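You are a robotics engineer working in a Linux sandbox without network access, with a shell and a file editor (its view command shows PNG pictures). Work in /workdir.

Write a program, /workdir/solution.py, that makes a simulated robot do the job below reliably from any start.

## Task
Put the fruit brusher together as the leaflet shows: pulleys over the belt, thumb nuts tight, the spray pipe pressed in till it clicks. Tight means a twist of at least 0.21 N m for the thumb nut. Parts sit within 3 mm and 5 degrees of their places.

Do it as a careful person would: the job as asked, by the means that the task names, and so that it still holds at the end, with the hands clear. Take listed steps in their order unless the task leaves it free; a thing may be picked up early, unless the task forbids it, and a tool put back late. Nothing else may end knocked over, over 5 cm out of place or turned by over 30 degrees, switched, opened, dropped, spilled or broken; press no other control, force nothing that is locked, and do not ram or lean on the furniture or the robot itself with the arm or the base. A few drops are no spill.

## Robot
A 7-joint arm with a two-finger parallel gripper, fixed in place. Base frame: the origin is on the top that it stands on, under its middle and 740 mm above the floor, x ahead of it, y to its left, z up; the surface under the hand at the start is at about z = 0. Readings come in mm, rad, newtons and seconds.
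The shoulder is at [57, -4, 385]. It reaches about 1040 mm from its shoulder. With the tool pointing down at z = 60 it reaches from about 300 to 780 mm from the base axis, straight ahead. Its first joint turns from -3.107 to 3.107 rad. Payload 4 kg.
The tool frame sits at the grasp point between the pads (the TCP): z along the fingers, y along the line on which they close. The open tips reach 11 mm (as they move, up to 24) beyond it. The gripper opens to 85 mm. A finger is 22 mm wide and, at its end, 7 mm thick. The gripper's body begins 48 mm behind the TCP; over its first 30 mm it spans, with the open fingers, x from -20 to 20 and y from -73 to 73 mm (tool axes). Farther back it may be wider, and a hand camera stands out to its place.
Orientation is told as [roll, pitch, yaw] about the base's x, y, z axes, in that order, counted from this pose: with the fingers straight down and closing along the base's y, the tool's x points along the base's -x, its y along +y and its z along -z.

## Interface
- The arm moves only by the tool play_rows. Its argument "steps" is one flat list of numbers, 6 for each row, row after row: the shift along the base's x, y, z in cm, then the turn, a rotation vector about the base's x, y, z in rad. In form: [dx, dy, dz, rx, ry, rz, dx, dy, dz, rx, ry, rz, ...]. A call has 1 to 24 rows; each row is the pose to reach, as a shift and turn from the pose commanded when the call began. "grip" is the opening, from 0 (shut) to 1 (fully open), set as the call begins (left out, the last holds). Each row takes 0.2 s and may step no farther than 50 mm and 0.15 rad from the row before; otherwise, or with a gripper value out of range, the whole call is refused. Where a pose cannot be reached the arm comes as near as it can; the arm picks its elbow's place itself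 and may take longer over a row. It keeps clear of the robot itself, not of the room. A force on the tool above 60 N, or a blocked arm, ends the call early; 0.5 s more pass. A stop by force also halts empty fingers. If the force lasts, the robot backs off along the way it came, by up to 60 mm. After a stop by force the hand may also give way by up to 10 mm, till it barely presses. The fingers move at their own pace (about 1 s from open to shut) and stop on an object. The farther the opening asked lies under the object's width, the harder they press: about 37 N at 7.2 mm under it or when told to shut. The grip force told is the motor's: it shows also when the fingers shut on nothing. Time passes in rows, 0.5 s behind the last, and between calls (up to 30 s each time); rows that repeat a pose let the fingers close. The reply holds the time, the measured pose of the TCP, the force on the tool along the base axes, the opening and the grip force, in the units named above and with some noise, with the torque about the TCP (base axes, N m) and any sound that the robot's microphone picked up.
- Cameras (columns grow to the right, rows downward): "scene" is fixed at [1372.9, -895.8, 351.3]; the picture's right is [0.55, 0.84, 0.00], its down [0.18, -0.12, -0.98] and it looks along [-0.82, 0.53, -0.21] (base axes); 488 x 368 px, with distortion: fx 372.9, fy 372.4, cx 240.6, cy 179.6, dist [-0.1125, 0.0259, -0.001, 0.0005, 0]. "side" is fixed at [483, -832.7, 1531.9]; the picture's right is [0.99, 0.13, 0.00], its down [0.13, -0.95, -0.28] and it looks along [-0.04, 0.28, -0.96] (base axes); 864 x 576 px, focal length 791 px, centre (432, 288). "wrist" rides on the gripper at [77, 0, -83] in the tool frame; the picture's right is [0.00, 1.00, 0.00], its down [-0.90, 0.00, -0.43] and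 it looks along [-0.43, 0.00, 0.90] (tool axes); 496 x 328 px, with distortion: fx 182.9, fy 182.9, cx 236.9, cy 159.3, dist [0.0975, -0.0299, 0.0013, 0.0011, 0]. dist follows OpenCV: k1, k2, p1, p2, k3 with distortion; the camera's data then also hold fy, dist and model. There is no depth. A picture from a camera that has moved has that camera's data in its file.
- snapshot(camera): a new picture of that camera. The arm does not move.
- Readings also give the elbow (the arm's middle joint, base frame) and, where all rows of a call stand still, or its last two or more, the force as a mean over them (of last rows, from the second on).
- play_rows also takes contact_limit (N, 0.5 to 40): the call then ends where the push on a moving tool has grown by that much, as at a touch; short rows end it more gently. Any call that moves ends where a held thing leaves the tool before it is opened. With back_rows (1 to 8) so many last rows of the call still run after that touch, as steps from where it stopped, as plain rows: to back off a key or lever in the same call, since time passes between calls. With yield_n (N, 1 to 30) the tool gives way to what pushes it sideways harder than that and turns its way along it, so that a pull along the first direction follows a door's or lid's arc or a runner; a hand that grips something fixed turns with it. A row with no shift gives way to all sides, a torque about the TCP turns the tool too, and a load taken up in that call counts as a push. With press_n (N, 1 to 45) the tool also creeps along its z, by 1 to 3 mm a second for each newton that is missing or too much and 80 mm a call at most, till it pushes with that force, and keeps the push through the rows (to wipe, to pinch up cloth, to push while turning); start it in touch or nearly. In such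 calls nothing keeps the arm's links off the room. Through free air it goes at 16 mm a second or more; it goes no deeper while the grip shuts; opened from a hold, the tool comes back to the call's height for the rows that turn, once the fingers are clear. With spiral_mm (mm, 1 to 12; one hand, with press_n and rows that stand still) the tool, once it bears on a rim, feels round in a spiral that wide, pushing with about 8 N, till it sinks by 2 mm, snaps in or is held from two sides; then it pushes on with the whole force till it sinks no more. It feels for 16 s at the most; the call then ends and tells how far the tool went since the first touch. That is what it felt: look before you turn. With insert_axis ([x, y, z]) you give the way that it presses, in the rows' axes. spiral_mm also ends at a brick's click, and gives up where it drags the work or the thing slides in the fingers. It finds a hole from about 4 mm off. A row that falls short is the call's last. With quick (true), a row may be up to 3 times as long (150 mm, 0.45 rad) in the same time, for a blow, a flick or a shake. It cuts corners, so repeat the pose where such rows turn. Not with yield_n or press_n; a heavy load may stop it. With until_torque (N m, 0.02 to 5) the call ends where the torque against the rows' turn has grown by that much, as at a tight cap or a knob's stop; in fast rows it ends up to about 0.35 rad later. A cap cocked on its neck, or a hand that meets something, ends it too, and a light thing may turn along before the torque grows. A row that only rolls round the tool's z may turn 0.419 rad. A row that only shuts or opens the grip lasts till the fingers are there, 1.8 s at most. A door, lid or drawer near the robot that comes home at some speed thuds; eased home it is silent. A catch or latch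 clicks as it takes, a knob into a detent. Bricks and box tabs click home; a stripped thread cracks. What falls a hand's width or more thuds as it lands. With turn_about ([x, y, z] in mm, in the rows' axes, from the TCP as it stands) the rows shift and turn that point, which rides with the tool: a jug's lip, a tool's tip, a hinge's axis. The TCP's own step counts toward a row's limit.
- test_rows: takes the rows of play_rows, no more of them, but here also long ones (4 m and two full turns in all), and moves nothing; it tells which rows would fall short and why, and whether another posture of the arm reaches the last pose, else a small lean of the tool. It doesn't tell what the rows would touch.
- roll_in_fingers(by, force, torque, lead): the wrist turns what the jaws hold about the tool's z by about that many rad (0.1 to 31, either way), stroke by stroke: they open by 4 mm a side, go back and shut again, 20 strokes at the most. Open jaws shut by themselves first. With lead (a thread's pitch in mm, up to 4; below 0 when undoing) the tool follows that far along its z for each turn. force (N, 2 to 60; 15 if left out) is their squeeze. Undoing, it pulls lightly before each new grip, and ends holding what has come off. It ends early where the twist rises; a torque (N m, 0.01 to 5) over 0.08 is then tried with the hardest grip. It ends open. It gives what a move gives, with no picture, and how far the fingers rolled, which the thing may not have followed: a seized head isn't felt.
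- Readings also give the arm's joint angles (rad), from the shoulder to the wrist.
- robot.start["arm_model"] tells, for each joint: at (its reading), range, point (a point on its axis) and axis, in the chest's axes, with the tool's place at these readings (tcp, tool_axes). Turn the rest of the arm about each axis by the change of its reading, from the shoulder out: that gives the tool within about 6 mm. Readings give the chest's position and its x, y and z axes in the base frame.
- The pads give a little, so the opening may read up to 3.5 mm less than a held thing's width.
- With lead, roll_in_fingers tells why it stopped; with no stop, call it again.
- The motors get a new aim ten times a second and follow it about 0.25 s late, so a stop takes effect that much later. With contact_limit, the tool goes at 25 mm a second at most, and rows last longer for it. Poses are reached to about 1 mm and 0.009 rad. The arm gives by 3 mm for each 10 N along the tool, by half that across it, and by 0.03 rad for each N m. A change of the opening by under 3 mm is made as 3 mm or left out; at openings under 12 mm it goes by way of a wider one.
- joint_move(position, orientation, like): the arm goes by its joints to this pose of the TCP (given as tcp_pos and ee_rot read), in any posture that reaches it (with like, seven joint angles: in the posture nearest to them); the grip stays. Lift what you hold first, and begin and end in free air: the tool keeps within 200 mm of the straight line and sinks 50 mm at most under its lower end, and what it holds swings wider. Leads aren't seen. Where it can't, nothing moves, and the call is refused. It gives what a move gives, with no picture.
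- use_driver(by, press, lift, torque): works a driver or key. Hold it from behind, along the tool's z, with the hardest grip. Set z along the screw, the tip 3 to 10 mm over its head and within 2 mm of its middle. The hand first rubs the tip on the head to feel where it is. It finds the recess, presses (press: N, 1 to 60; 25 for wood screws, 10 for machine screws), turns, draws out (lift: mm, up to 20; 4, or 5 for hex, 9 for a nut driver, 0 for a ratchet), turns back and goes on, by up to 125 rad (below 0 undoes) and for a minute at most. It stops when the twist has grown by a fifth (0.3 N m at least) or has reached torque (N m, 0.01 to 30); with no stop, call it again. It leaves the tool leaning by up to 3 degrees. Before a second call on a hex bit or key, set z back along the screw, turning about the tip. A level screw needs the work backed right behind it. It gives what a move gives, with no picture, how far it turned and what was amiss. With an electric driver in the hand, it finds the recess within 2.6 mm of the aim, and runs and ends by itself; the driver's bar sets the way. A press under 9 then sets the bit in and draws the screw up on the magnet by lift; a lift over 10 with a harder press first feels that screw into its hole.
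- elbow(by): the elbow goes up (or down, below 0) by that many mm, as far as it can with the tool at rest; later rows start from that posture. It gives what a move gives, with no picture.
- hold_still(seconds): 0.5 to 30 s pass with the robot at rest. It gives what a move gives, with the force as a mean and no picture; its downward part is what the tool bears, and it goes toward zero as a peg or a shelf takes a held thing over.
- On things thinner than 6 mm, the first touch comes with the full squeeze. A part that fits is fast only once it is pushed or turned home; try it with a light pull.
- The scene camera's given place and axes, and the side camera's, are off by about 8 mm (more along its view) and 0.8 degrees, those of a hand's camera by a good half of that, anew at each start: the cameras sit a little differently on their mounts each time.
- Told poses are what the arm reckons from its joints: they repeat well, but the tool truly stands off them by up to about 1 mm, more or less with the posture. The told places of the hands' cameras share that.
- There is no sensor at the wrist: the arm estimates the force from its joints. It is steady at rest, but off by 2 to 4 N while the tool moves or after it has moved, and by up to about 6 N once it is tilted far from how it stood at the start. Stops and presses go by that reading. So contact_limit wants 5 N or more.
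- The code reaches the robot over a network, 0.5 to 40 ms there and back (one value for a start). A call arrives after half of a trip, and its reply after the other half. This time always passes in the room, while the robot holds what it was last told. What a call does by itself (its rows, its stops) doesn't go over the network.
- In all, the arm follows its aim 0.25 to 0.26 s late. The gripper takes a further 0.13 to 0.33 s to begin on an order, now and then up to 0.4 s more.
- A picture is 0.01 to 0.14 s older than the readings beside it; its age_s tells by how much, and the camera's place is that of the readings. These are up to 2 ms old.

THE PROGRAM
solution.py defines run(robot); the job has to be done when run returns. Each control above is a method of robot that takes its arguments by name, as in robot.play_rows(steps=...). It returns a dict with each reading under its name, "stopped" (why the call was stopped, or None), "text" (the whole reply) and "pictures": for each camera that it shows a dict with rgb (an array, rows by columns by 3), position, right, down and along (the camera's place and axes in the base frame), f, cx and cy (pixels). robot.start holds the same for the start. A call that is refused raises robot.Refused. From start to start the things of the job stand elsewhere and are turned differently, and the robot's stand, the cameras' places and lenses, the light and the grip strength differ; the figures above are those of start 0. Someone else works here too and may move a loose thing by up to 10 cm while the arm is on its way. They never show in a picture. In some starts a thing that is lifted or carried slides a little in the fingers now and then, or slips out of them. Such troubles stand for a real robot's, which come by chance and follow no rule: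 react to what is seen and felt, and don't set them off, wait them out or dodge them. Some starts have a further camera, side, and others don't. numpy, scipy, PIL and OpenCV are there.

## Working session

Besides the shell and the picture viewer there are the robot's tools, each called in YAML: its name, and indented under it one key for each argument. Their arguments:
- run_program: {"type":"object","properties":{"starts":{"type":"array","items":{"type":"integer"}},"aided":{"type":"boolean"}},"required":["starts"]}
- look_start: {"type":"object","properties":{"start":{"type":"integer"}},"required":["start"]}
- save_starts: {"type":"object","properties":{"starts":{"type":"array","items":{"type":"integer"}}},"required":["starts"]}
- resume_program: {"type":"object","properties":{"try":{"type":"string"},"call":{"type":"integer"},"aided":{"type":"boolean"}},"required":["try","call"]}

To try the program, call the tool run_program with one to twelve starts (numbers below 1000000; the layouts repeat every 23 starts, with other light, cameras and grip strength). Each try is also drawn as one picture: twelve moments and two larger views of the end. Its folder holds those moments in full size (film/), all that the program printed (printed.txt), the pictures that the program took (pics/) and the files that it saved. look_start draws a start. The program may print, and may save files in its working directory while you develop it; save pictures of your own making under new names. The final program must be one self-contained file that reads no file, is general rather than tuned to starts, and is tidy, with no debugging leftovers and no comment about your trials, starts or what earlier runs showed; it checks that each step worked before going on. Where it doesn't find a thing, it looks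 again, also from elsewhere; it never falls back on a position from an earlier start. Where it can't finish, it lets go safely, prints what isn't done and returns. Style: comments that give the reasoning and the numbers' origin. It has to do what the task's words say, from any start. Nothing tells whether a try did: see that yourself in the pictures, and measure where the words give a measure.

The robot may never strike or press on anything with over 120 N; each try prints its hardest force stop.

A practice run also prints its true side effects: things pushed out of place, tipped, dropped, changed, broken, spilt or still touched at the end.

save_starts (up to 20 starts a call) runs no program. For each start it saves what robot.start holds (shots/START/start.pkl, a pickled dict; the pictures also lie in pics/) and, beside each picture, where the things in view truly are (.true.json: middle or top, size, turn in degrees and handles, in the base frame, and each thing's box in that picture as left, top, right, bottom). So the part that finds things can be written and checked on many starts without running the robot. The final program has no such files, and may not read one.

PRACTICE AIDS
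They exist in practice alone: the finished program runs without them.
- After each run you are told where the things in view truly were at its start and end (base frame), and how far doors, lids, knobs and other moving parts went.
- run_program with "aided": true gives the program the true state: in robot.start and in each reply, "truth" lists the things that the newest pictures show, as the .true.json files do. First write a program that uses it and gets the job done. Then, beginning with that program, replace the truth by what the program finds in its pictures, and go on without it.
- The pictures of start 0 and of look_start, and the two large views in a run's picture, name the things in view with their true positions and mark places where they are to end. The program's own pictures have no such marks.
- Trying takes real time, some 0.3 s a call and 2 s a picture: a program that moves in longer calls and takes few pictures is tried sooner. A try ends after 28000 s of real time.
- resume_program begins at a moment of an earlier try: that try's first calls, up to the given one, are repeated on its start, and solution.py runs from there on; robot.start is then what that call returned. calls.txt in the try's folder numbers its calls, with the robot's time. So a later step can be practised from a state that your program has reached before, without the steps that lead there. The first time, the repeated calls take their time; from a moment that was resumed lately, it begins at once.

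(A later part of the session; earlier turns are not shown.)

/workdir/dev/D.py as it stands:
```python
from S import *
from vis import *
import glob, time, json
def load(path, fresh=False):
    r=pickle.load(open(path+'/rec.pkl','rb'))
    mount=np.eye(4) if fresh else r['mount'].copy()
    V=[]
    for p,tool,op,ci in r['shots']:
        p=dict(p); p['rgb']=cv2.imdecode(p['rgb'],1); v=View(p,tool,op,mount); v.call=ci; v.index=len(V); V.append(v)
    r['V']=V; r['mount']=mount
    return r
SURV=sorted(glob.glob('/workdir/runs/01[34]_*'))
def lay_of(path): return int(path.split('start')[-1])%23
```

```bash
cd /workdir; cat -n src/h_job.py | sed -n 290,530p; cat dev/rec.py dev/r_job.py dev/mock.py dev/build.py dev/ed.py dev/addw.py
```

```text
   290	            if arm.tool[2, 3] > down:
   291	                arm.press(12, spiral_mm=3.5)
   292	                note("spiral", thing, attempt, arm.tool[:3, 3] - put[:3, 3], arm.reply)
   293	            if arm.tool[2, 3] < down:
   294	                return put
   295	            arm.go(raised(arm.aim, put[2, 3] + entry + PEEK - arm.aim[2, 3]), 10)
   296	        raise Setback(f"a {thing.shape.name} does not go in")
   297	
   298	    def sits(self, thing, seat, view):
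   299	        """Whether the view shows the part within the task's 3 mm and 5 degrees of its seat."""
   300	        shape, others = thing.shape, Solids(self.scenery(thing))
   301	        seat = self.frame_in(view, thing, self.frame @ seat) @ seat
   302	        if shape is NUT:  # it may have come to rest at any turn
   303	            turned = [seat @ turn(Z, angle * DEG) for angle in range(0, 45, 3)]
   304	            seat = pose(seat[:3, 3], search([view], shape, turned, 2, others)[:3, :3])
   305	        place, share = fit([view], shape, seat, (1, 1, 2, 0.02, 0.02, 0.02), others)
   306	        note("inspect", thing, seat, place, share, view, others)
   307	        return share > LIKELY and np.all(np.array(apart(place, seat)) < (3, 5 * DEG))
   308	
   309	    def confirm(self, thing, seat):
   310	        """Look at a part that was let go in its seat, from other sides too if need be."""
   311	        thing.place = self.frame @ seat
   312	        views = itertools.chain([self.look()], (
   313	            view for twist in (0, 90, -90)
   314	            for view in self.look_at(thing.middle, 200, twist=twist * DEG, outward=25 * DEG)))
   315	        return any(self.sits(thing, seat, view) for view in views)
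   316	
   317	    def screw(self, put):
   318	        """Turn the held nut down its stud.  True if it came to a stop at the torque asked for."""
   319	        arm, grasp = self.arm, self.held
   320	        self.held = None
   321	        # The wrist has to turn about the stud's own axis, whatever the grip was like.
   322	        nut = put @ inverse(grasp.grip)
   323	        upright_hand = pose(apply(nut, (0, 0, 9 + finger_tip(grasp.width))),
   324	                            rot(Z * yaw_of(arm.aim[:3, :3] @ DOWN)) @ DOWN)
   325	        if np.any(np.array(apart(upright_hand, put)) > (1.5, 1.5 * DEG)):
   326	            arm.aim = arm.tool
   327	            arm.grip(grasp.width + 2 * RELEASE)
   328	            arm.go(upright_hand, 5)
   329	        # Six turns take it down; twice that is allowed for a thread that is slow to take.
   330	        tight = any(arm.roll(25, lead=PITCH, torque=TIGHT) for _ in range(3))
   331	        note("screw", arm.tool, arm.reply)
   332	        note("twist", self, grasp)
   333	        arm.grip(grasp.width + 2 * RELEASE)
   334	        arm.go(backed(arm.aim, BACK), 15)
   335	        return tight
   336	
   337	    def click(self):
   338	        """Press the held pipe in, harder and harder.  True if it was heard to click."""
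   339	        arm = self.arm
   340	        # At about 30 N the pipe would slide in the fingers.
   341	        for force in (15, 21, 27):
   342	            if "snap" not in arm.heard:
   343	                arm.press(force)
   344	                note("press", force, arm.tool[:3, 3], arm.reply["wrist_force"])
   345	        self.let_go()
   346	        return "snap" in arm.heard
   347	
   348	    def fit_one(self, seats):
   349	        """Make one move toward filling one of these (shape, seat) pairs.  Gives it once filled."""
   350	        shapes = {shape for shape, _ in seats}
   351	        plan = self.choose(seats)
   352	        if plan is None:
   353	            self.rest()
   354	            plan = self.choose(seats)
   355	        if plan is None:
   356	            if self.make_room(shapes):
   357	                return None
   358	            self.misses = []
   359	            self.things = [thing for thing in self.things if thing not in self.loose(*shapes)]
   360	            self.lost += [(shape, None) for shape in shapes]
   361	            raise NoWay(f"no {seats[0][0].name} can be found and reached")
   362	        grasp, path, goal, seat = plan
   363	        thing = grasp.thing
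   364	        note("plan", grasp, goal, seat, self.arm)
   365	        self.take(grasp, path)
   366	        self.lift()
   367	        if seat is None:
   368	            thing.moves += 1
   369	            self.set_down(goal)
   370	            return None
   371	        self.arm.heard = ""
   372	        put = self.insert(goal)
   373	        if thing.shape is NUT:
   374	            doubt = None if self.screw(put) else "a thumb nut did not come tight"
   375	        elif thing.shape is PIPE:
   376	            doubt = None if self.click() else "the spray pipe was not heard to click"
   377	        else:
   378	            doubt = self.let_go()
   379	        if not self.confirm(thing, seat):
   380	            # If it turns up elsewhere it is fitted again; if not, it can only be in the seat.
   381	            self.things.remove(thing)
   382	            self.hunt(thing.shape, thing.middle)
   383	            if not self.missing(thing.shape):
   384	                raise Setback(f"a {thing.shape.name} has come out again")
   385	            self.things.append(thing)
   386	            doubt = f"a {thing.shape.name} was not seen to sit right"
   387	        if doubt:
   388	            self.doubts.append(doubt)
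   389	        thing.fitted = True
   390	        return [seat]
   391	
   392	    # Going on after a setback
   393	
   394	    def persist(self, step):
   395	        """Call the step till it gives a result, with a new look after each setback."""
   396	        setbacks, dead_ends, trouble = 0, 0, "it takes too many moves"
   397	        for _ in range(25):
   398	            try:
   399	                while self.lost:
   400	                    self.hunt(*self.lost.pop())
   401	                # The arm's own choice of elbow drifts, and winds the third joint up.
   402	                if abs(self.arm.joints[2]) > 1.0:
   403	                    self.rest()
   404	                result = step()
   405	                if result:
   406	                    return result
   407	            except Setback as setback:
   408	                note("setback", setback, self.arm)
   409	                setbacks, dead_ends = setbacks + 1, dead_ends + isinstance(setback, NoWay)
   410	                trouble = str(setback)
   411	                self.recover(setback)
   412	                if setbacks == 12 or dead_ends == 4:
   413	                    break
   414	                if setbacks % 4 == 0:  # something may be there that isn't known
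   415	                    self.things = [thing for thing in self.things if thing.fitted]
   416	                    self.lost = [(shape, None) for shape in COUNTS]
   417	        raise GiveUp(trouble)
   418	
   419	    def recover(self, setback):
   420	        """Count a fallen part as lost, or put a held one down, the pipe back into its stand."""
   421	        arm, grasp = self.arm, self.held
   422	        if grasp is None:
   423	            return
   424	        thing = grasp.thing
   425	        goals = None
   426	        for _ in range(10):
   427	            thing.place = arm.tool @ inverse(grasp.grip)
   428	            if isinstance(setback, Dropped) or arm.width < grasp.width - 5:
   429	                self.lose(thing)
   430	                return
   431	            if goals is None and thing.shape is not PIPE:
   432	                goals = self.planner(thing).best_goals(grasp, self.table_goals(grasp, stay=True), 10)
   433	            try:
   434	                if thing.shape is PIPE and self.stand is not None:
   435	                    self.insert(min((self.stand @ twin for twin in thing.handling.twins),
   436	                                    key=lambda twin: apart(twin, thing.place)[1]))
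   437	                    self.let_go()
   438	                elif goals:
   439	                    self.set_down(goals.pop(0)[1])
   440	            except Setback as again:
   441	                setback = again
   442	            if self.held is None:
   443	                return
   444	        raise GiveUp(f"a {thing.shape.name} could not be put down")
   445	
   446	    # The leaflet's steps
   447	
   448	    def fill(self, seats):
   449	        """Fill one of these (shape, seat) pairs; gives the seat."""
   450	        return self.persist(lambda: self.fit_one(seats))[0]
   451	
   452	    def fit_all(self, shape):
   453	        seats = SEATS[shape]
   454	        while seats:
   455	            done = self.fill([(shape, seat) for seat in seats])
   456	            seats = [seat for seat in seats if seat is not done]
   457	        self.persist(self.slide_back)
   458	
   459	    def next_axle(self, filled):
   460	        """The cost of the handiest order for the rest of the rollers, and its first seat.
   461	
   462	        The fingers need one side of a roller free, so the row grows outward from its first.
   463	        In the rack, too, a neighbour can be in the way, so each order is planned through.
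   464	        """
   465	        options = []
   466	        for k in (min(filled) - 1, max(filled) + 1) if filled else range(4):
   467	            if not 0 <= k < 4:
   468	                continue
   469	            plans = (self.plan_fit(thing, [(thing.shape, AXLES[k])], math.pi)
   470	                     for thing in self.loose(self.order[k]))
   471	            plan = next(filter(None, plans), None)
   472	            if plan is None:
   473	                options.append((100 * (4 - len(filled)), k))
   474	                continue
   475	            grasp, _, goal, _ = plan
   476	            thing, home = grasp.thing, grasp.thing.place
   477	            thing.place, thing.fitted = goal, True
   478	            rest, _ = self.next_axle(filled + [k])
   479	            thing.place, thing.fitted = home, False
   480	            options.append((grasp.cost + strain(goal @ grasp.grip) + rest, k))
   481	        return min(options, default=(0, None))
   482	
   483	    def fit_rollers(self):
   484	        filled = []
   485	        while len(filled) < 4:
   486	            _, k = self.next_axle(filled)
   487	            self.fill([(self.order[k], AXLES[k])])
   488	            filled.append(k)
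   489	        self.persist(self.slide_back)
   490	
   491	    def assemble(self):
   492	        self.survey()
   493	        self.fit_all(BLOCK)
   494	        self.fit_rollers()
   495	        for shape in (BAR, NUT, PIPE):
   496	            self.fit_all(shape)
   497	
   498	    def leave(self):
   499	        """Let go of what is held only where something bears it, tidy up, and clear the hand."""
   500	        arm = self.arm
   501	        if self.held is not None:
   502	            with contextlib.suppress(Setback):
   503	                arm.feel(straight(arm.aim, raised(arm.aim, -arm.aim[2, 3]), 5), 8)
   504	            with contextlib.suppress(Setback):
   505	                self.let_go()
   506	        with contextlib.suppress(GiveUp):
   507	            self.persist(self.slide_back)
   508	        if self.frame is not None:
   509	            self.rest()
   510	
   511	    def report(self):
   512	        left = [f"{shape.name} ({count - done} of {count})" for shape, count in COUNTS.items()
   513	                for done in [sum(thing.shape is shape and thing.fitted for thing in self.things)]
   514	                if done < count]
   515	        lines = ["Not fitted: " + ", ".join(left)] * bool(left)
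   516	        lines += ["Not done: the pipe's stand is not back in its place"] * bool(self.detour)
   517	        lines += ["Unsure: " + doubt for doubt in self.doubts]
   518	        return "\n".join(lines) or "The fruit brusher is put together."
   519	
   520	
   521	def run(robot):
   522	    job = Job(robot)
   523	    try:
   524	        job.assemble()
   525	    except (GiveUp, Setback, robot.Refused) as trouble:
   526	        print(f"Stopped: {trouble}")
   527	    job.leave()
   528	    print(job.report())
# development recorder
import pickle, time
SHOTS, CALLS, NOTES = [], [], []
LOG = open('log.txt', 'w')
np.set_printoptions(precision=1, suppress=True, linewidth=200)
def log(*a):
    print(f"{CALLS[-1]['t'] if CALLS else 0:.0f}s c{NCALL[0]} v{len(SHOTS)-1}", *a, file=LOG, flush=True)
NCALL = [0]
_init = View.__init__
def _view(self, picture, tool, opening, mount):
    _init(self, picture, tool, opening, mount); NCALL[0] += 1
    p = dict(picture); p['rgb'] = cv2.imencode('.jpg', np.asarray(p['rgb'], np.uint8), [cv2.IMWRITE_JPEG_QUALITY, 98, cv2.IMWRITE_JPEG_SAMPLING_FACTOR, cv2.IMWRITE_JPEG_SAMPLING_FACTOR_444])[1]
    self.index = len(SHOTS); SHOTS.append((p, tool, opening, NCALL[0]))
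View.__init__ = _view
_read = Arm.read
def _read2(self, reply):
    _read(self, reply)
    if hasattr(self, 'aim'): NCALL[0] += 1
    for l in reply['text'].splitlines():
        if 'heard' in l: log('   ', l)
Arm.read = _read2
_play = Arm.play
def _play2(self, path, **o):
    try: w = _play(self, path, **o)
    except Dropped as e: log('   DROP', self.tool[:3, 3], self.width, o, str(e)[:150]); raise
    CALLS.append(dict(t=self.reply['time_s'], n=len(path), o=o, why=w, goal=path[-1], tool=self.tool, q=self.joints, w=self.width, f=self.reply['wrist_force'], cpu=time.process_time(), c=NCALL[0]))
    if w and 'as much as was asked' not in w: log('   STOP', w[:110], self.tool[:3,3], self.reply['wrist_force'])
    return w
Arm.play = _play2
def rel(a, b):
    d = inverse(a) @ b
    return np.r_[d[:3, 3], rotvec(d) / DEG]
def extra(reply):
    return [l[:160] for l in reply['text'].splitlines() if not l.startswith(('time_s','tcp_','ee_rot','ft_t','grasp_f','joint','elbow','chest'))]
def note(kind, *a):
    if kind == 'plan':
        g, goal, seat, arm = a
        log(f"PLAN {g.thing.shape.name} at {g.thing.middle} up {g.thing.place[2,2]:.0f} r{polar(g.tool)[1]:.0f} lean {lean_of(g.tool)/DEG:.0f}>{lean_of(goal@g.grip)/DEG:.0f} w{g.width}/{g.opening} {'skew' if g.askew else ''} to {seat[:3,3] if seat is not None else ('table', goal[:3,3])} q3 {arm.joints[2]:.1f}")
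    elif kind == 'relocate':
        t, place, share, views = a
        p = min((place @ w for w in t.handling.twins), key=lambda w: apart(w, t.place)[1])
        log(f"  reloc {t.shape.name} {share:.2f}", rel(t.place, p)); NOTES.append((kind, views[0].index, t.shape.name, place, share))
    elif kind == 'frame':
        place, share, view, others, old = a
        log(f"  frame {share:.2f}", rel(old, place)); NOTES.append((kind, view.index, 'frame', place, share))
    elif kind == 'held':
        g, exp, seen, share, slid, better, view, slipped = a
        log(f"  held {share:.2f}", rel(exp, seen), f"slid {better:.2f}", rel(exp, slid), 'SLID' if slipped else ''); NOTES.append((kind, view.index, g.thing.shape.name, seen, share)); NOTES.append(('slid', view.index, g.thing.shape.name, slid, better))
    elif kind in ('insert', 'spiral'):
        log(' ', kind, a[1], a[2], a[3]['wrist_force'], [l for l in extra(a[3]) if 'went' in l] if kind == 'spiral' else '')
    elif kind == 'inspect':
        t, seat, place, share, view, others = a
        log(f"  inspect {share:.2f}", rel(seat, place)); NOTES.append((kind, view.index, t.shape.name, place, share))
    elif kind == 'screw':
        log('  screw', a[0][:3, 3], a[1]['stopped'], [l for l in extra(a[1]) if 'rolled' in l])
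    elif kind == 'slide':
        log('SLIDE', a[0][:3, 3], rel(a[0], a[1]))
    elif kind == 'twist':
        if 'TWIST' in globals():
            arm = a[0].arm; arm.grip(0); t0 = arm.tool; T = lambda: round(arm.reply['ft_torque'][2], 2); out = [T()]; base = arm.aim
            for k in range(1, 9):
                arm.play([base @ turn(Z, 0.015 * k)] * 3); out.append(T())
                if abs(out[-1] - out[0]) > 0.3: break
            log('  twist', out, rel(t0, arm.tool)); arm.play([base])
    elif kind == 'setback':
        log('SETBACK', a[0])
    else:
        log(kind, *a)
def dump(job, **more):
    pickle.dump(dict(shots=SHOTS, calls=CALLS, notes=NOTES, mount=job.mount, frame=job.frame, leaflet=job.leaflet, table=job.table, world=getattr(job, 'world', None), things=[(t.shape.name, t.place, t.fitted) for t in job.things], start={k: v for k, v in job.robot.start.items() if k != 'pictures'}, **more), open('rec.pkl', 'wb'))
_survey = Workshop.survey
def _survey2(self):
    _survey(self); self.world = [(t.shape.name, t.place) for t in self.things]
    log('survey', self.frame[:3, 3], self.mount[:3, 3], cv2.minAreaRect(self.table)[1], [s.name[0] for s in self.order], len(self.things))
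Workshop.survey = _survey2
_run, _jinit, JOBS = run, Job.__init__, []
def _j(self, robot): JOBS.append(self); _jinit(self, robot)
Job.__init__ = _j
def run(robot):
    try: _run(robot); log('END', JOBS[0].report())
    finally: dump(JOBS[0])
import S, sys, time, pickle, numpy as np
from S import *
np.set_printoptions(precision=2,suppress=True,linewidth=200)
class Robot:
    class Refused(Exception): pass
    def __init__(s,start):
        s.start=start; s.k=Kinematics(start); s.q=np.array(start['joint angles']); s.aim=s.k.forward(s.q)[0]; s.w=85; s.t=0; s.hold=0; s.qmax=np.zeros(7); s.ease=0
    def reply(s,why=None):
        s.qmax=np.maximum(s.qmax,abs(s.q))
        return dict(tcp_pos=s.aim[:3,3],ee_rot=Rotation.from_matrix(s.aim[:3,:3]@DOWN).as_euler('xyz'),grip_width=s.w,text='heard: snap',stopped=why,time_s=s.t,**{'joint angles':s.q})
    def play_rows(s,steps,grip=None,**o):
        a=s.aim; last=a
        if grip is not None: s.w=max(grip*85,s.hold); s.t+=.6
        for r in np.reshape(steps,(-1,6)):
            g=pose(a[:3,3]+10*r[:3],rot(r[3:])@a[:3,:3]); d=apart(g,last); assert d[0]<50 and d[1]<.15,d; last=g
            q=s.k.solve(s.q,g); s.t+=max(.2,d[0]/25*('contact_limit' in o))
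            if q is None: return s.reply('out of reach')
            s.q=q; s.aim=g; s.qmax=np.maximum(s.qmax,abs(s.q))
        s.t+=.5
        return s.reply()
    def roll_in_fingers(s,**o): s.t+=200; return s.reply('twist')
    def joint_move(s,position,orientation,like):
        q=np.array(like); s.ease+=1
        for g in straight(s.k.forward(q)[0],s.aim): q=s.k.solve(q,g)
        s.q=q; return s.reply()
class M(Job):
    def look(s): return None
    def relocate(s,t,*a): s.mind_holder(t); return True
    def measure(s,goal): return goal@s.held.grip
    def confirm(s,t,seat): t.place=s.frame@seat; return True
    def follow_slip(s,v): pass
    def take(s,g,p): s.robot.hold=g.width; return Job.take(s,g,p)
    def hunt(s,*a): pass
    def survey(s):
        arm=s.arm; arm.go(raised(arm.aim, max(0, 390 - arm.aim[2, 3])))
        if arm.joints[1] < 0 or abs(arm.joints[2]) > 1.3: arm.ease_posture()
        s.frame,s.leaflet,items,_=s.W; s.order=[BRUSH,BRUSH,SPONGE,SPONGE]
        for n,p in items:
            t=Thing([k for k in COUNTS if k.name==n][0],p); s.things.append(t); s.mind_holder(t)
        c=[apply(s.frame, (x, y, 0)) for x in (-627, 610) for y in (-262, 455)]
        s.table=cv2.convexHull(np.array(c,np.float32)[:,:2].copy()); s.rest()
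def note(kind,*a):
    if kind=='plan':
        g,goal,seat,arm=a; r=polar(g.tool)[1]
        print(f"{g.thing.shape.name[:2] if seat is not None else g.thing.shape.name[:2].upper()}{r:.0f}/{lean_of(g.tool)/DEG:.0f}>{lean_of(goal@g.grip)/DEG:.0f}{'k' if g.askew else ''}",end=' ',flush=True)
    if kind=='slide': d=inverse(a[0])@a[1]; print('SLIDE',d[:2,3].round(),round(yaw_of(d)/DEG),end=' ')
    if kind=='setback': print('!',a[0],end=' ')
S.note=note
if __name__=='__main__':
  W=pickle.load(open('worlds.pkl','rb'))
  for path in list(W)[int(sys.argv[1]):int(sys.argv[2])]:
    r=Robot(W[path][3]); j=M(r); j.W=W[path]; t=time.time(); print('L',int(path.split('start')[-1])%23,end=': ')
    try: j.assemble()
    except GiveUp as e: print('GIVEUP',e,[(t.shape.name,t.middle.round()) for t in j.things if not t.fitted][-3:])
    print(j.report()[:30],f'| sim {r.t:.0f} cpu {time.time()-t:.0f} ease {r.ease}',r.qmax)
import sys,glob
src=''.join(open(f).read() for f in sorted(glob.glob('/workdir/src/*.py')))
open('/workdir/dev/S.py','w').write(src)
for extra in sys.argv[1:]: src+='\n\n'+open(f'/workdir/dev/{extra}.py').read()
open('/workdir/solution.py','w').write(src)
def sub(p, a, b):
    p='/workdir/'+p; s=open(p).read(); assert s.count(a)==1, (p,s.count(a),a); open(p,'w').write(s.replace(a,b))
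def between(p, a, b, new):
    p='/workdir/'+p; s=open(p).read(); i=s.index(a); j=len(s) if b is None else s.index(b,i); open(p,'w').write(s[:i]+new+s[j:])
import pickle,glob,sys
W=pickle.load(open('worlds.pkl','rb'))
have={int(p.split('start')[-1])%23 for p in W}
for p in sorted(glob.glob('/workdir/runs/'+sys.argv[1]+'_*')):
    l=int(p.split('start')[-1])%23
    if l in have: continue
    r=pickle.load(open(p+'/rec.pkl','rb'))
    if r['world']: W[p]=(r['frame'],r['leaflet'],r['world'],r['start']); have.add(l)
pickle.dump(W,open('worlds.pkl','wb'))
for i,p in enumerate(W): print(i,int(p.split('start')[-1])%23,len(W[p][2]),end=' | ')
```

```bash
cd /workdir; cat dev/h7.py | head -50; echo ----; cat dev/h1.py; echo ----; grep -h -A1 " press " runs/01[678]*/log.txt | grep -B1 snap | grep press | awk '{print $5}' | sort | uniq -c; grep -h -B6 -A3 "snap" runs/018_start23[0-2]/log.txt | cut -c1-170
```

```text
import numpy as np, pickle
np.set_printoptions(precision=2,suppress=True,linewidth=200)
for name in 'bear brush sponge clamp thumb spray'.split():
    A=np.load(f'hyp_{name}.npy'); k=A[:,0,0]; n=len(A); r=np.arange(n)
    Q=A[...,5]/np.maximum(A[...,4],A[:,:1,4]).clip(25); Qp=Q-.1*((A[...,6]/12)**2+(A[...,7]/.35)**2); b=1+Qp[:,1:].argmax(1); g=Qp[r,b]-Q[:,0]
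    print(name,'noslide gain top',np.sort(g[k==0])[-5:],'slide(>2mm) gain pct',np.percentile(g[(k>0)&(A[:,0,1]>2)],[10,25,50]),'Q',np.percentile(Q[k==0,0],[5,50]))
H=[o for o in pickle.load(open('held.pkl','rb')) if o[2].startswith('spray')]
for i,o in enumerate(H): print(o[0],(np.linalg.inv(o[3])@o[5])[:3,2],A[r,b][4*i:4*i+4,1].round(1),A[r,b][4*i:4*i+4,2].round(1),g[4*i:4*i+4],A[4*i:4*i+4,:,1].min(1).round(1))
----
from D import *
import S, sys
SH={s.name:s for s in COUNTS}
KEY={BLOCK:[(-12,0,0),(12,0,0)],BRUSH:[(0,-85,0),(0,85,0)],SPONGE:[(0,-85,0),(0,85,0)],BAR:[(-58,0,0),(58,0,0),(0,0,0)],NUT:[(0,0,0)],PIPE:[(0,-85,-96),(0,85,-96)]}
class G: pass
S.note=lambda *a:None
rng=np.random.default_rng(1); name=sys.argv[1]; N=int(sys.argv[2]); reps=int(sys.argv[3]); E=[]; t=time.time()
for run,i,n,true,pic,tool,op,mount in [o for o in pickle.load(open('held.pkl','rb')) if o[2].startswith(name)][:N]:
    pic=dict(pic); pic['rgb']=cv2.imdecode(pic['rgb'],1); v=View(pic,tool,op,mount); sh=SH[n]; w=HANDLING[sh].jaws[0][1]
    pads=tool@shift(0,0,finger_tip(w)-8); es=[]
    for k in range(reps):
        d=shift(rng.uniform(-4,4),0,rng.uniform(-5,1))@turn(Y,rng.uniform(-8,8)*DEG) if k else np.eye(4)
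        exp=pads@d@inverse(pads)@true
        j=Job.__new__(Job); g=G(); g.thing=Thing(sh,exp); g.grip=inverse(exp)@tool; g.width=w; j.held=g
        got=j.follow_slip(v); e=apply(got,KEY[sh])-apply(true,KEY[sh]); es.append((np.linalg.norm(e[:,:2],axis=1).max(),np.abs(e[:,2]).max()))
    es=np.array(es); E.append(es); gz=(inverse(true)@tool)[:3,2]
    if len(sys.argv)>4: print(run,i,gz.round(2),(inverse(true)@tool)[:3,3].round(),es[:,0].round(1),es[:,1].round(1))
E=np.array(E); f=E[:,1:].reshape(-1,2)
print(name,len(E),'no slide: xy>1',int((E[:,0,0]>1).sum()),'| slide: xy>1.5 %.2f xy>3 %.2f z>3 %.2f'%((f[:,0]>1.5).mean(),(f[:,0]>3).mean(),(f[:,1]>3).mean()),'%.1fs'%((time.time()-t)/len(E)/reps))
----
      8 15
      8 21
938s c342 v81   reloc spray pipe 0.90 [-0.2  0.5 -0.   0.  -0.  -0.2]
951s c349 v82   held 0.90 [-0.2  1.1  0.1  0.2  0.5 -0. ] slid 0.89 [-0.5  1.5 -0.6  0.   1.6  0.1] 
951s c349 v82   frame 0.86 [ 0.5 -0.3  0.5 -0.1  0.1  0.1]
955s c351 v82   insert 0 [ 0.3 -0.1  0.8] [-0.4, 0.6, 5.6] 
956s c352 v82 press 15 [ 333.9 -359.3  170.6] [-0.3, 1.3, 15.3]
958s c353 v82 press 21 [ 334.  -359.2  170.5] [0.1, 2.5, 19.4]
958s c354 v82     heard: snap
959s c354 v82 press 27 [ 333.8 -359.4  166.2] [0.4, 2.4, 22.2]
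959s c355 v82     heard: pop
960s c356 v82     heard: snap
962s c357 v83   frame 0.90 [ 0.3 -0.4 -0.3 -0.2  0.1  0. ]
962s c357 v83   inspect 0.86 [-0.3 -0.1  1.3  0.6 -0.2 -0.1]
964s c359 v83 END The fruit brusher is put together.
--
902s c305 v72 PLAN spray pipe at [843.8 428.9 100. ] up 1 r870 lean 33>33 w12/34  to [-134.     0.   153.5] q3 0.2
910s c309 v73   reloc spray pipe 0.93 [ 0.5  0.7 -0.  -0.   0.  -0.1]
925s c316 v74   held 0.94 [ 0.3 -0.2  0.2 -0.   0.3 -0.2] slid 0.94 [ 0.6 -0.4  0.5 -0.   0.4 -0.2] 
925s c316 v74   frame 0.97 [ 0.1 -1.  -0.3 -0.2  0.1  0.1]
929s c318 v74   insert 0 [0.1 0.1 1.4] [-1.0, 1.4, 9.0] 
930s c319 v74 press 15 [493.5 -19.7 168.7] [-1.3, 1.4, 14.8]
930s c320 v74     heard: snap
931s c320 v74 press 21 [493.3 -19.5 168.1] [-3.7, 1.4, 23.2]
935s c323 v75   frame 0.95 [ 0.5 -0.3 -1.4  0.2  0.1 -0. ]
935s c323 v75   inspect 0.93 [-0.3  0.7  2.2  0.4  0.5 -0.3]
--
952s c348 v84   reloc spray pipe 0.86 [-0.6  1.6 -0.   0.  -0.  -0.5]
967s c355 v85   held 0.84 [0.1 0.1 0.1 0.1 0.7 0.2] slid 0.87 [ 0.3  0.3  0.6 -1.2  1.7  0.7] 
967s c355 v85   frame 0.84 [ 0.4 -0.6 -0.2 -0.2 -0.   0. ]
971s c357 v85   insert 0 [0.4 0.2 1.3] [-2.5, 2.5, 8.5] 
972s c358 v85 press 15 [418.6 -17.9 170.6] [-2.8, 2.6, 13.3]
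974s c359 v85 press 21 [418.9 -17.6 170.1] [-3.4, 3.9, 19.9]
974s c360 v85     heard: snap
975s c360 v85 press 27 [417.9 -18.2 167.9] [-4.5, 2.7, 24.3]
979s c363 v86   frame 0.81 [ 0.3 -0.5 -0.9 -0.3  0.1  0.1]
979s c363 v86   inspect 0.85 [-0.4  0.1  1.7  0.4 -0.5 -0.1]
```

```bash
cd /workdir; for f in runs/01[3-8]*/log.txt; do echo -n "$(echo $f | cut -d/ -f2): "; sed -n '/PLAN spray pipe/,$p' $f | grep -E " press |heard|inspect|insert|spiral" | sed -E 's/^[0-9]+s c[0-9]+ v[0-9]+ +//; s/press ([0-9]+) \[ *[-0-9.]+ +[-0-9.]+ +([-0-9.]+) *\] \[[^,]*,[^,]*, ([-0-9.]+)\]/p\1 z\2 f\3/; s/inspect ([0-9.]+) \[ *[-0-9.]+ +[-0-9.]+ +([-0-9.]+).*/insp \2/; s/insert ([0-9]) \[ *[-0-9.]+ +[-0-9.]+ +([-0-9.]+) *\].*/ins \2/; s/spiral.*/spiral/; s/heard: //' | tr '\n' '|' | cut -c1-170; echo; done | grep -v ": $"; cat runs/018_start230/calls.txt | tail -12 | cut -c1-260; ls runs/018_start230
```

```text
015_start1: ins 1.5|insp 2.4|

015_start18: ins 1.5|insp 1.5|

015_start9: ins 18.3|spiral|insp -1.3|

017_start10: ins 1.6|p15 z166.9 f15.5|p21 z166.8 f20.1|snap|p27 z166.2 f26.0|insp 2.|

017_start11: ins 1.8|p15 z170.9 f14.6|snap|p21 z169.8 f18.9|insp 2.6|

017_start13: ins 20.|snap|spiral|insp -1.5|

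017_start17: ins 2.7|p15 z170.6 f15.1|snap|p21 z169.7 f20.5|insp 1.2|

017_start3: ins 3.4|p15 z171.7 f14.5|snap|p21 z170.6 f21.0|insp 1.2|

017_start4: ins 3.7|p15 z171.8 f14.9|snap|p21 z170.8 f20.7|insp -1.5|

017_start7: ins 0.5|p15 z168.4 f14.2|snap|p21 z168. f20.4|insp 2.|

017_start8: ins 1.4|p15 z170.5 f16.5|p21 z170.4 f21.1|snap|p27 z169.5 f27.8|insp 2.4|

018_start230: ins 0.8|p15 z170.6 f15.3|p21 z170.5 f19.4|snap|p27 z166.2 f22.2|pop|snap|insp 1.3|

018_start231: ins 1.4|p15 z168.7 f14.8|snap|p21 z168.1 f23.2|insp 2.2|

018_start232: ins 1.3|p15 z170.6 f13.3|p21 z170.1 f19.9|snap|p27 z167.9 f24.3|insp 1.7|

018_start235: ins 4.|p15 z173.7 f13.9|p21 z173.7 f18.4|snap|p27 z172.9 f26.0|insp -0.7|

018_start236: ins 2.4|snap|p15 z171. f14.2|insp -0.7|

018_start244: ins 1.3|p15 z170.7 f14.5|p21 z170.6 f20.8|snap|p27 z169.5 f26.0|insp -0.|

018_start245: ins 1.9|p15 z169.2 f14.4|snap|p21 z168.3 f21.6|insp 1.2|

018_start246: ins 1.8|p15 z171.6 f13.9|p21 z171.5 f19.3|snap|p27 z170.5 f24.9|insp 0.2|

018_start249: ins 1.8|p15 z171.1 f14.4|snap|p21 z170.2 f18.0|insp 1.1|

018_start251: ins 1.3|p15 z170.4 f15.8|p21 z170.3 f20.3|snap|p27 z169.5 f26.5|insp 1.3|

018_start252: ins 14.2|spiral|p15 z114. f14.8|p21 z113.9 f18.4|p27 z113.6 f25.9|insp -0.2|insp -0.2|insp 1.7|insp 1.4|

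348 951.2 s play_rows
349 951.2 s snapshot
350 952.2 s play_rows
351 954.9 s play_rows
352 956.2 s play_rows
353 957.5 s play_rows
354 958.8 s play_rows
355 960.4 s play_rows
356 962.1 s play_rows
357 962.1 s snapshot
358 964.2 s play_rows
359 965.4 s joint_move
calls.txt
film
film.png
log.txt
pics
printed.txt
rec.pkl
solution.py
```

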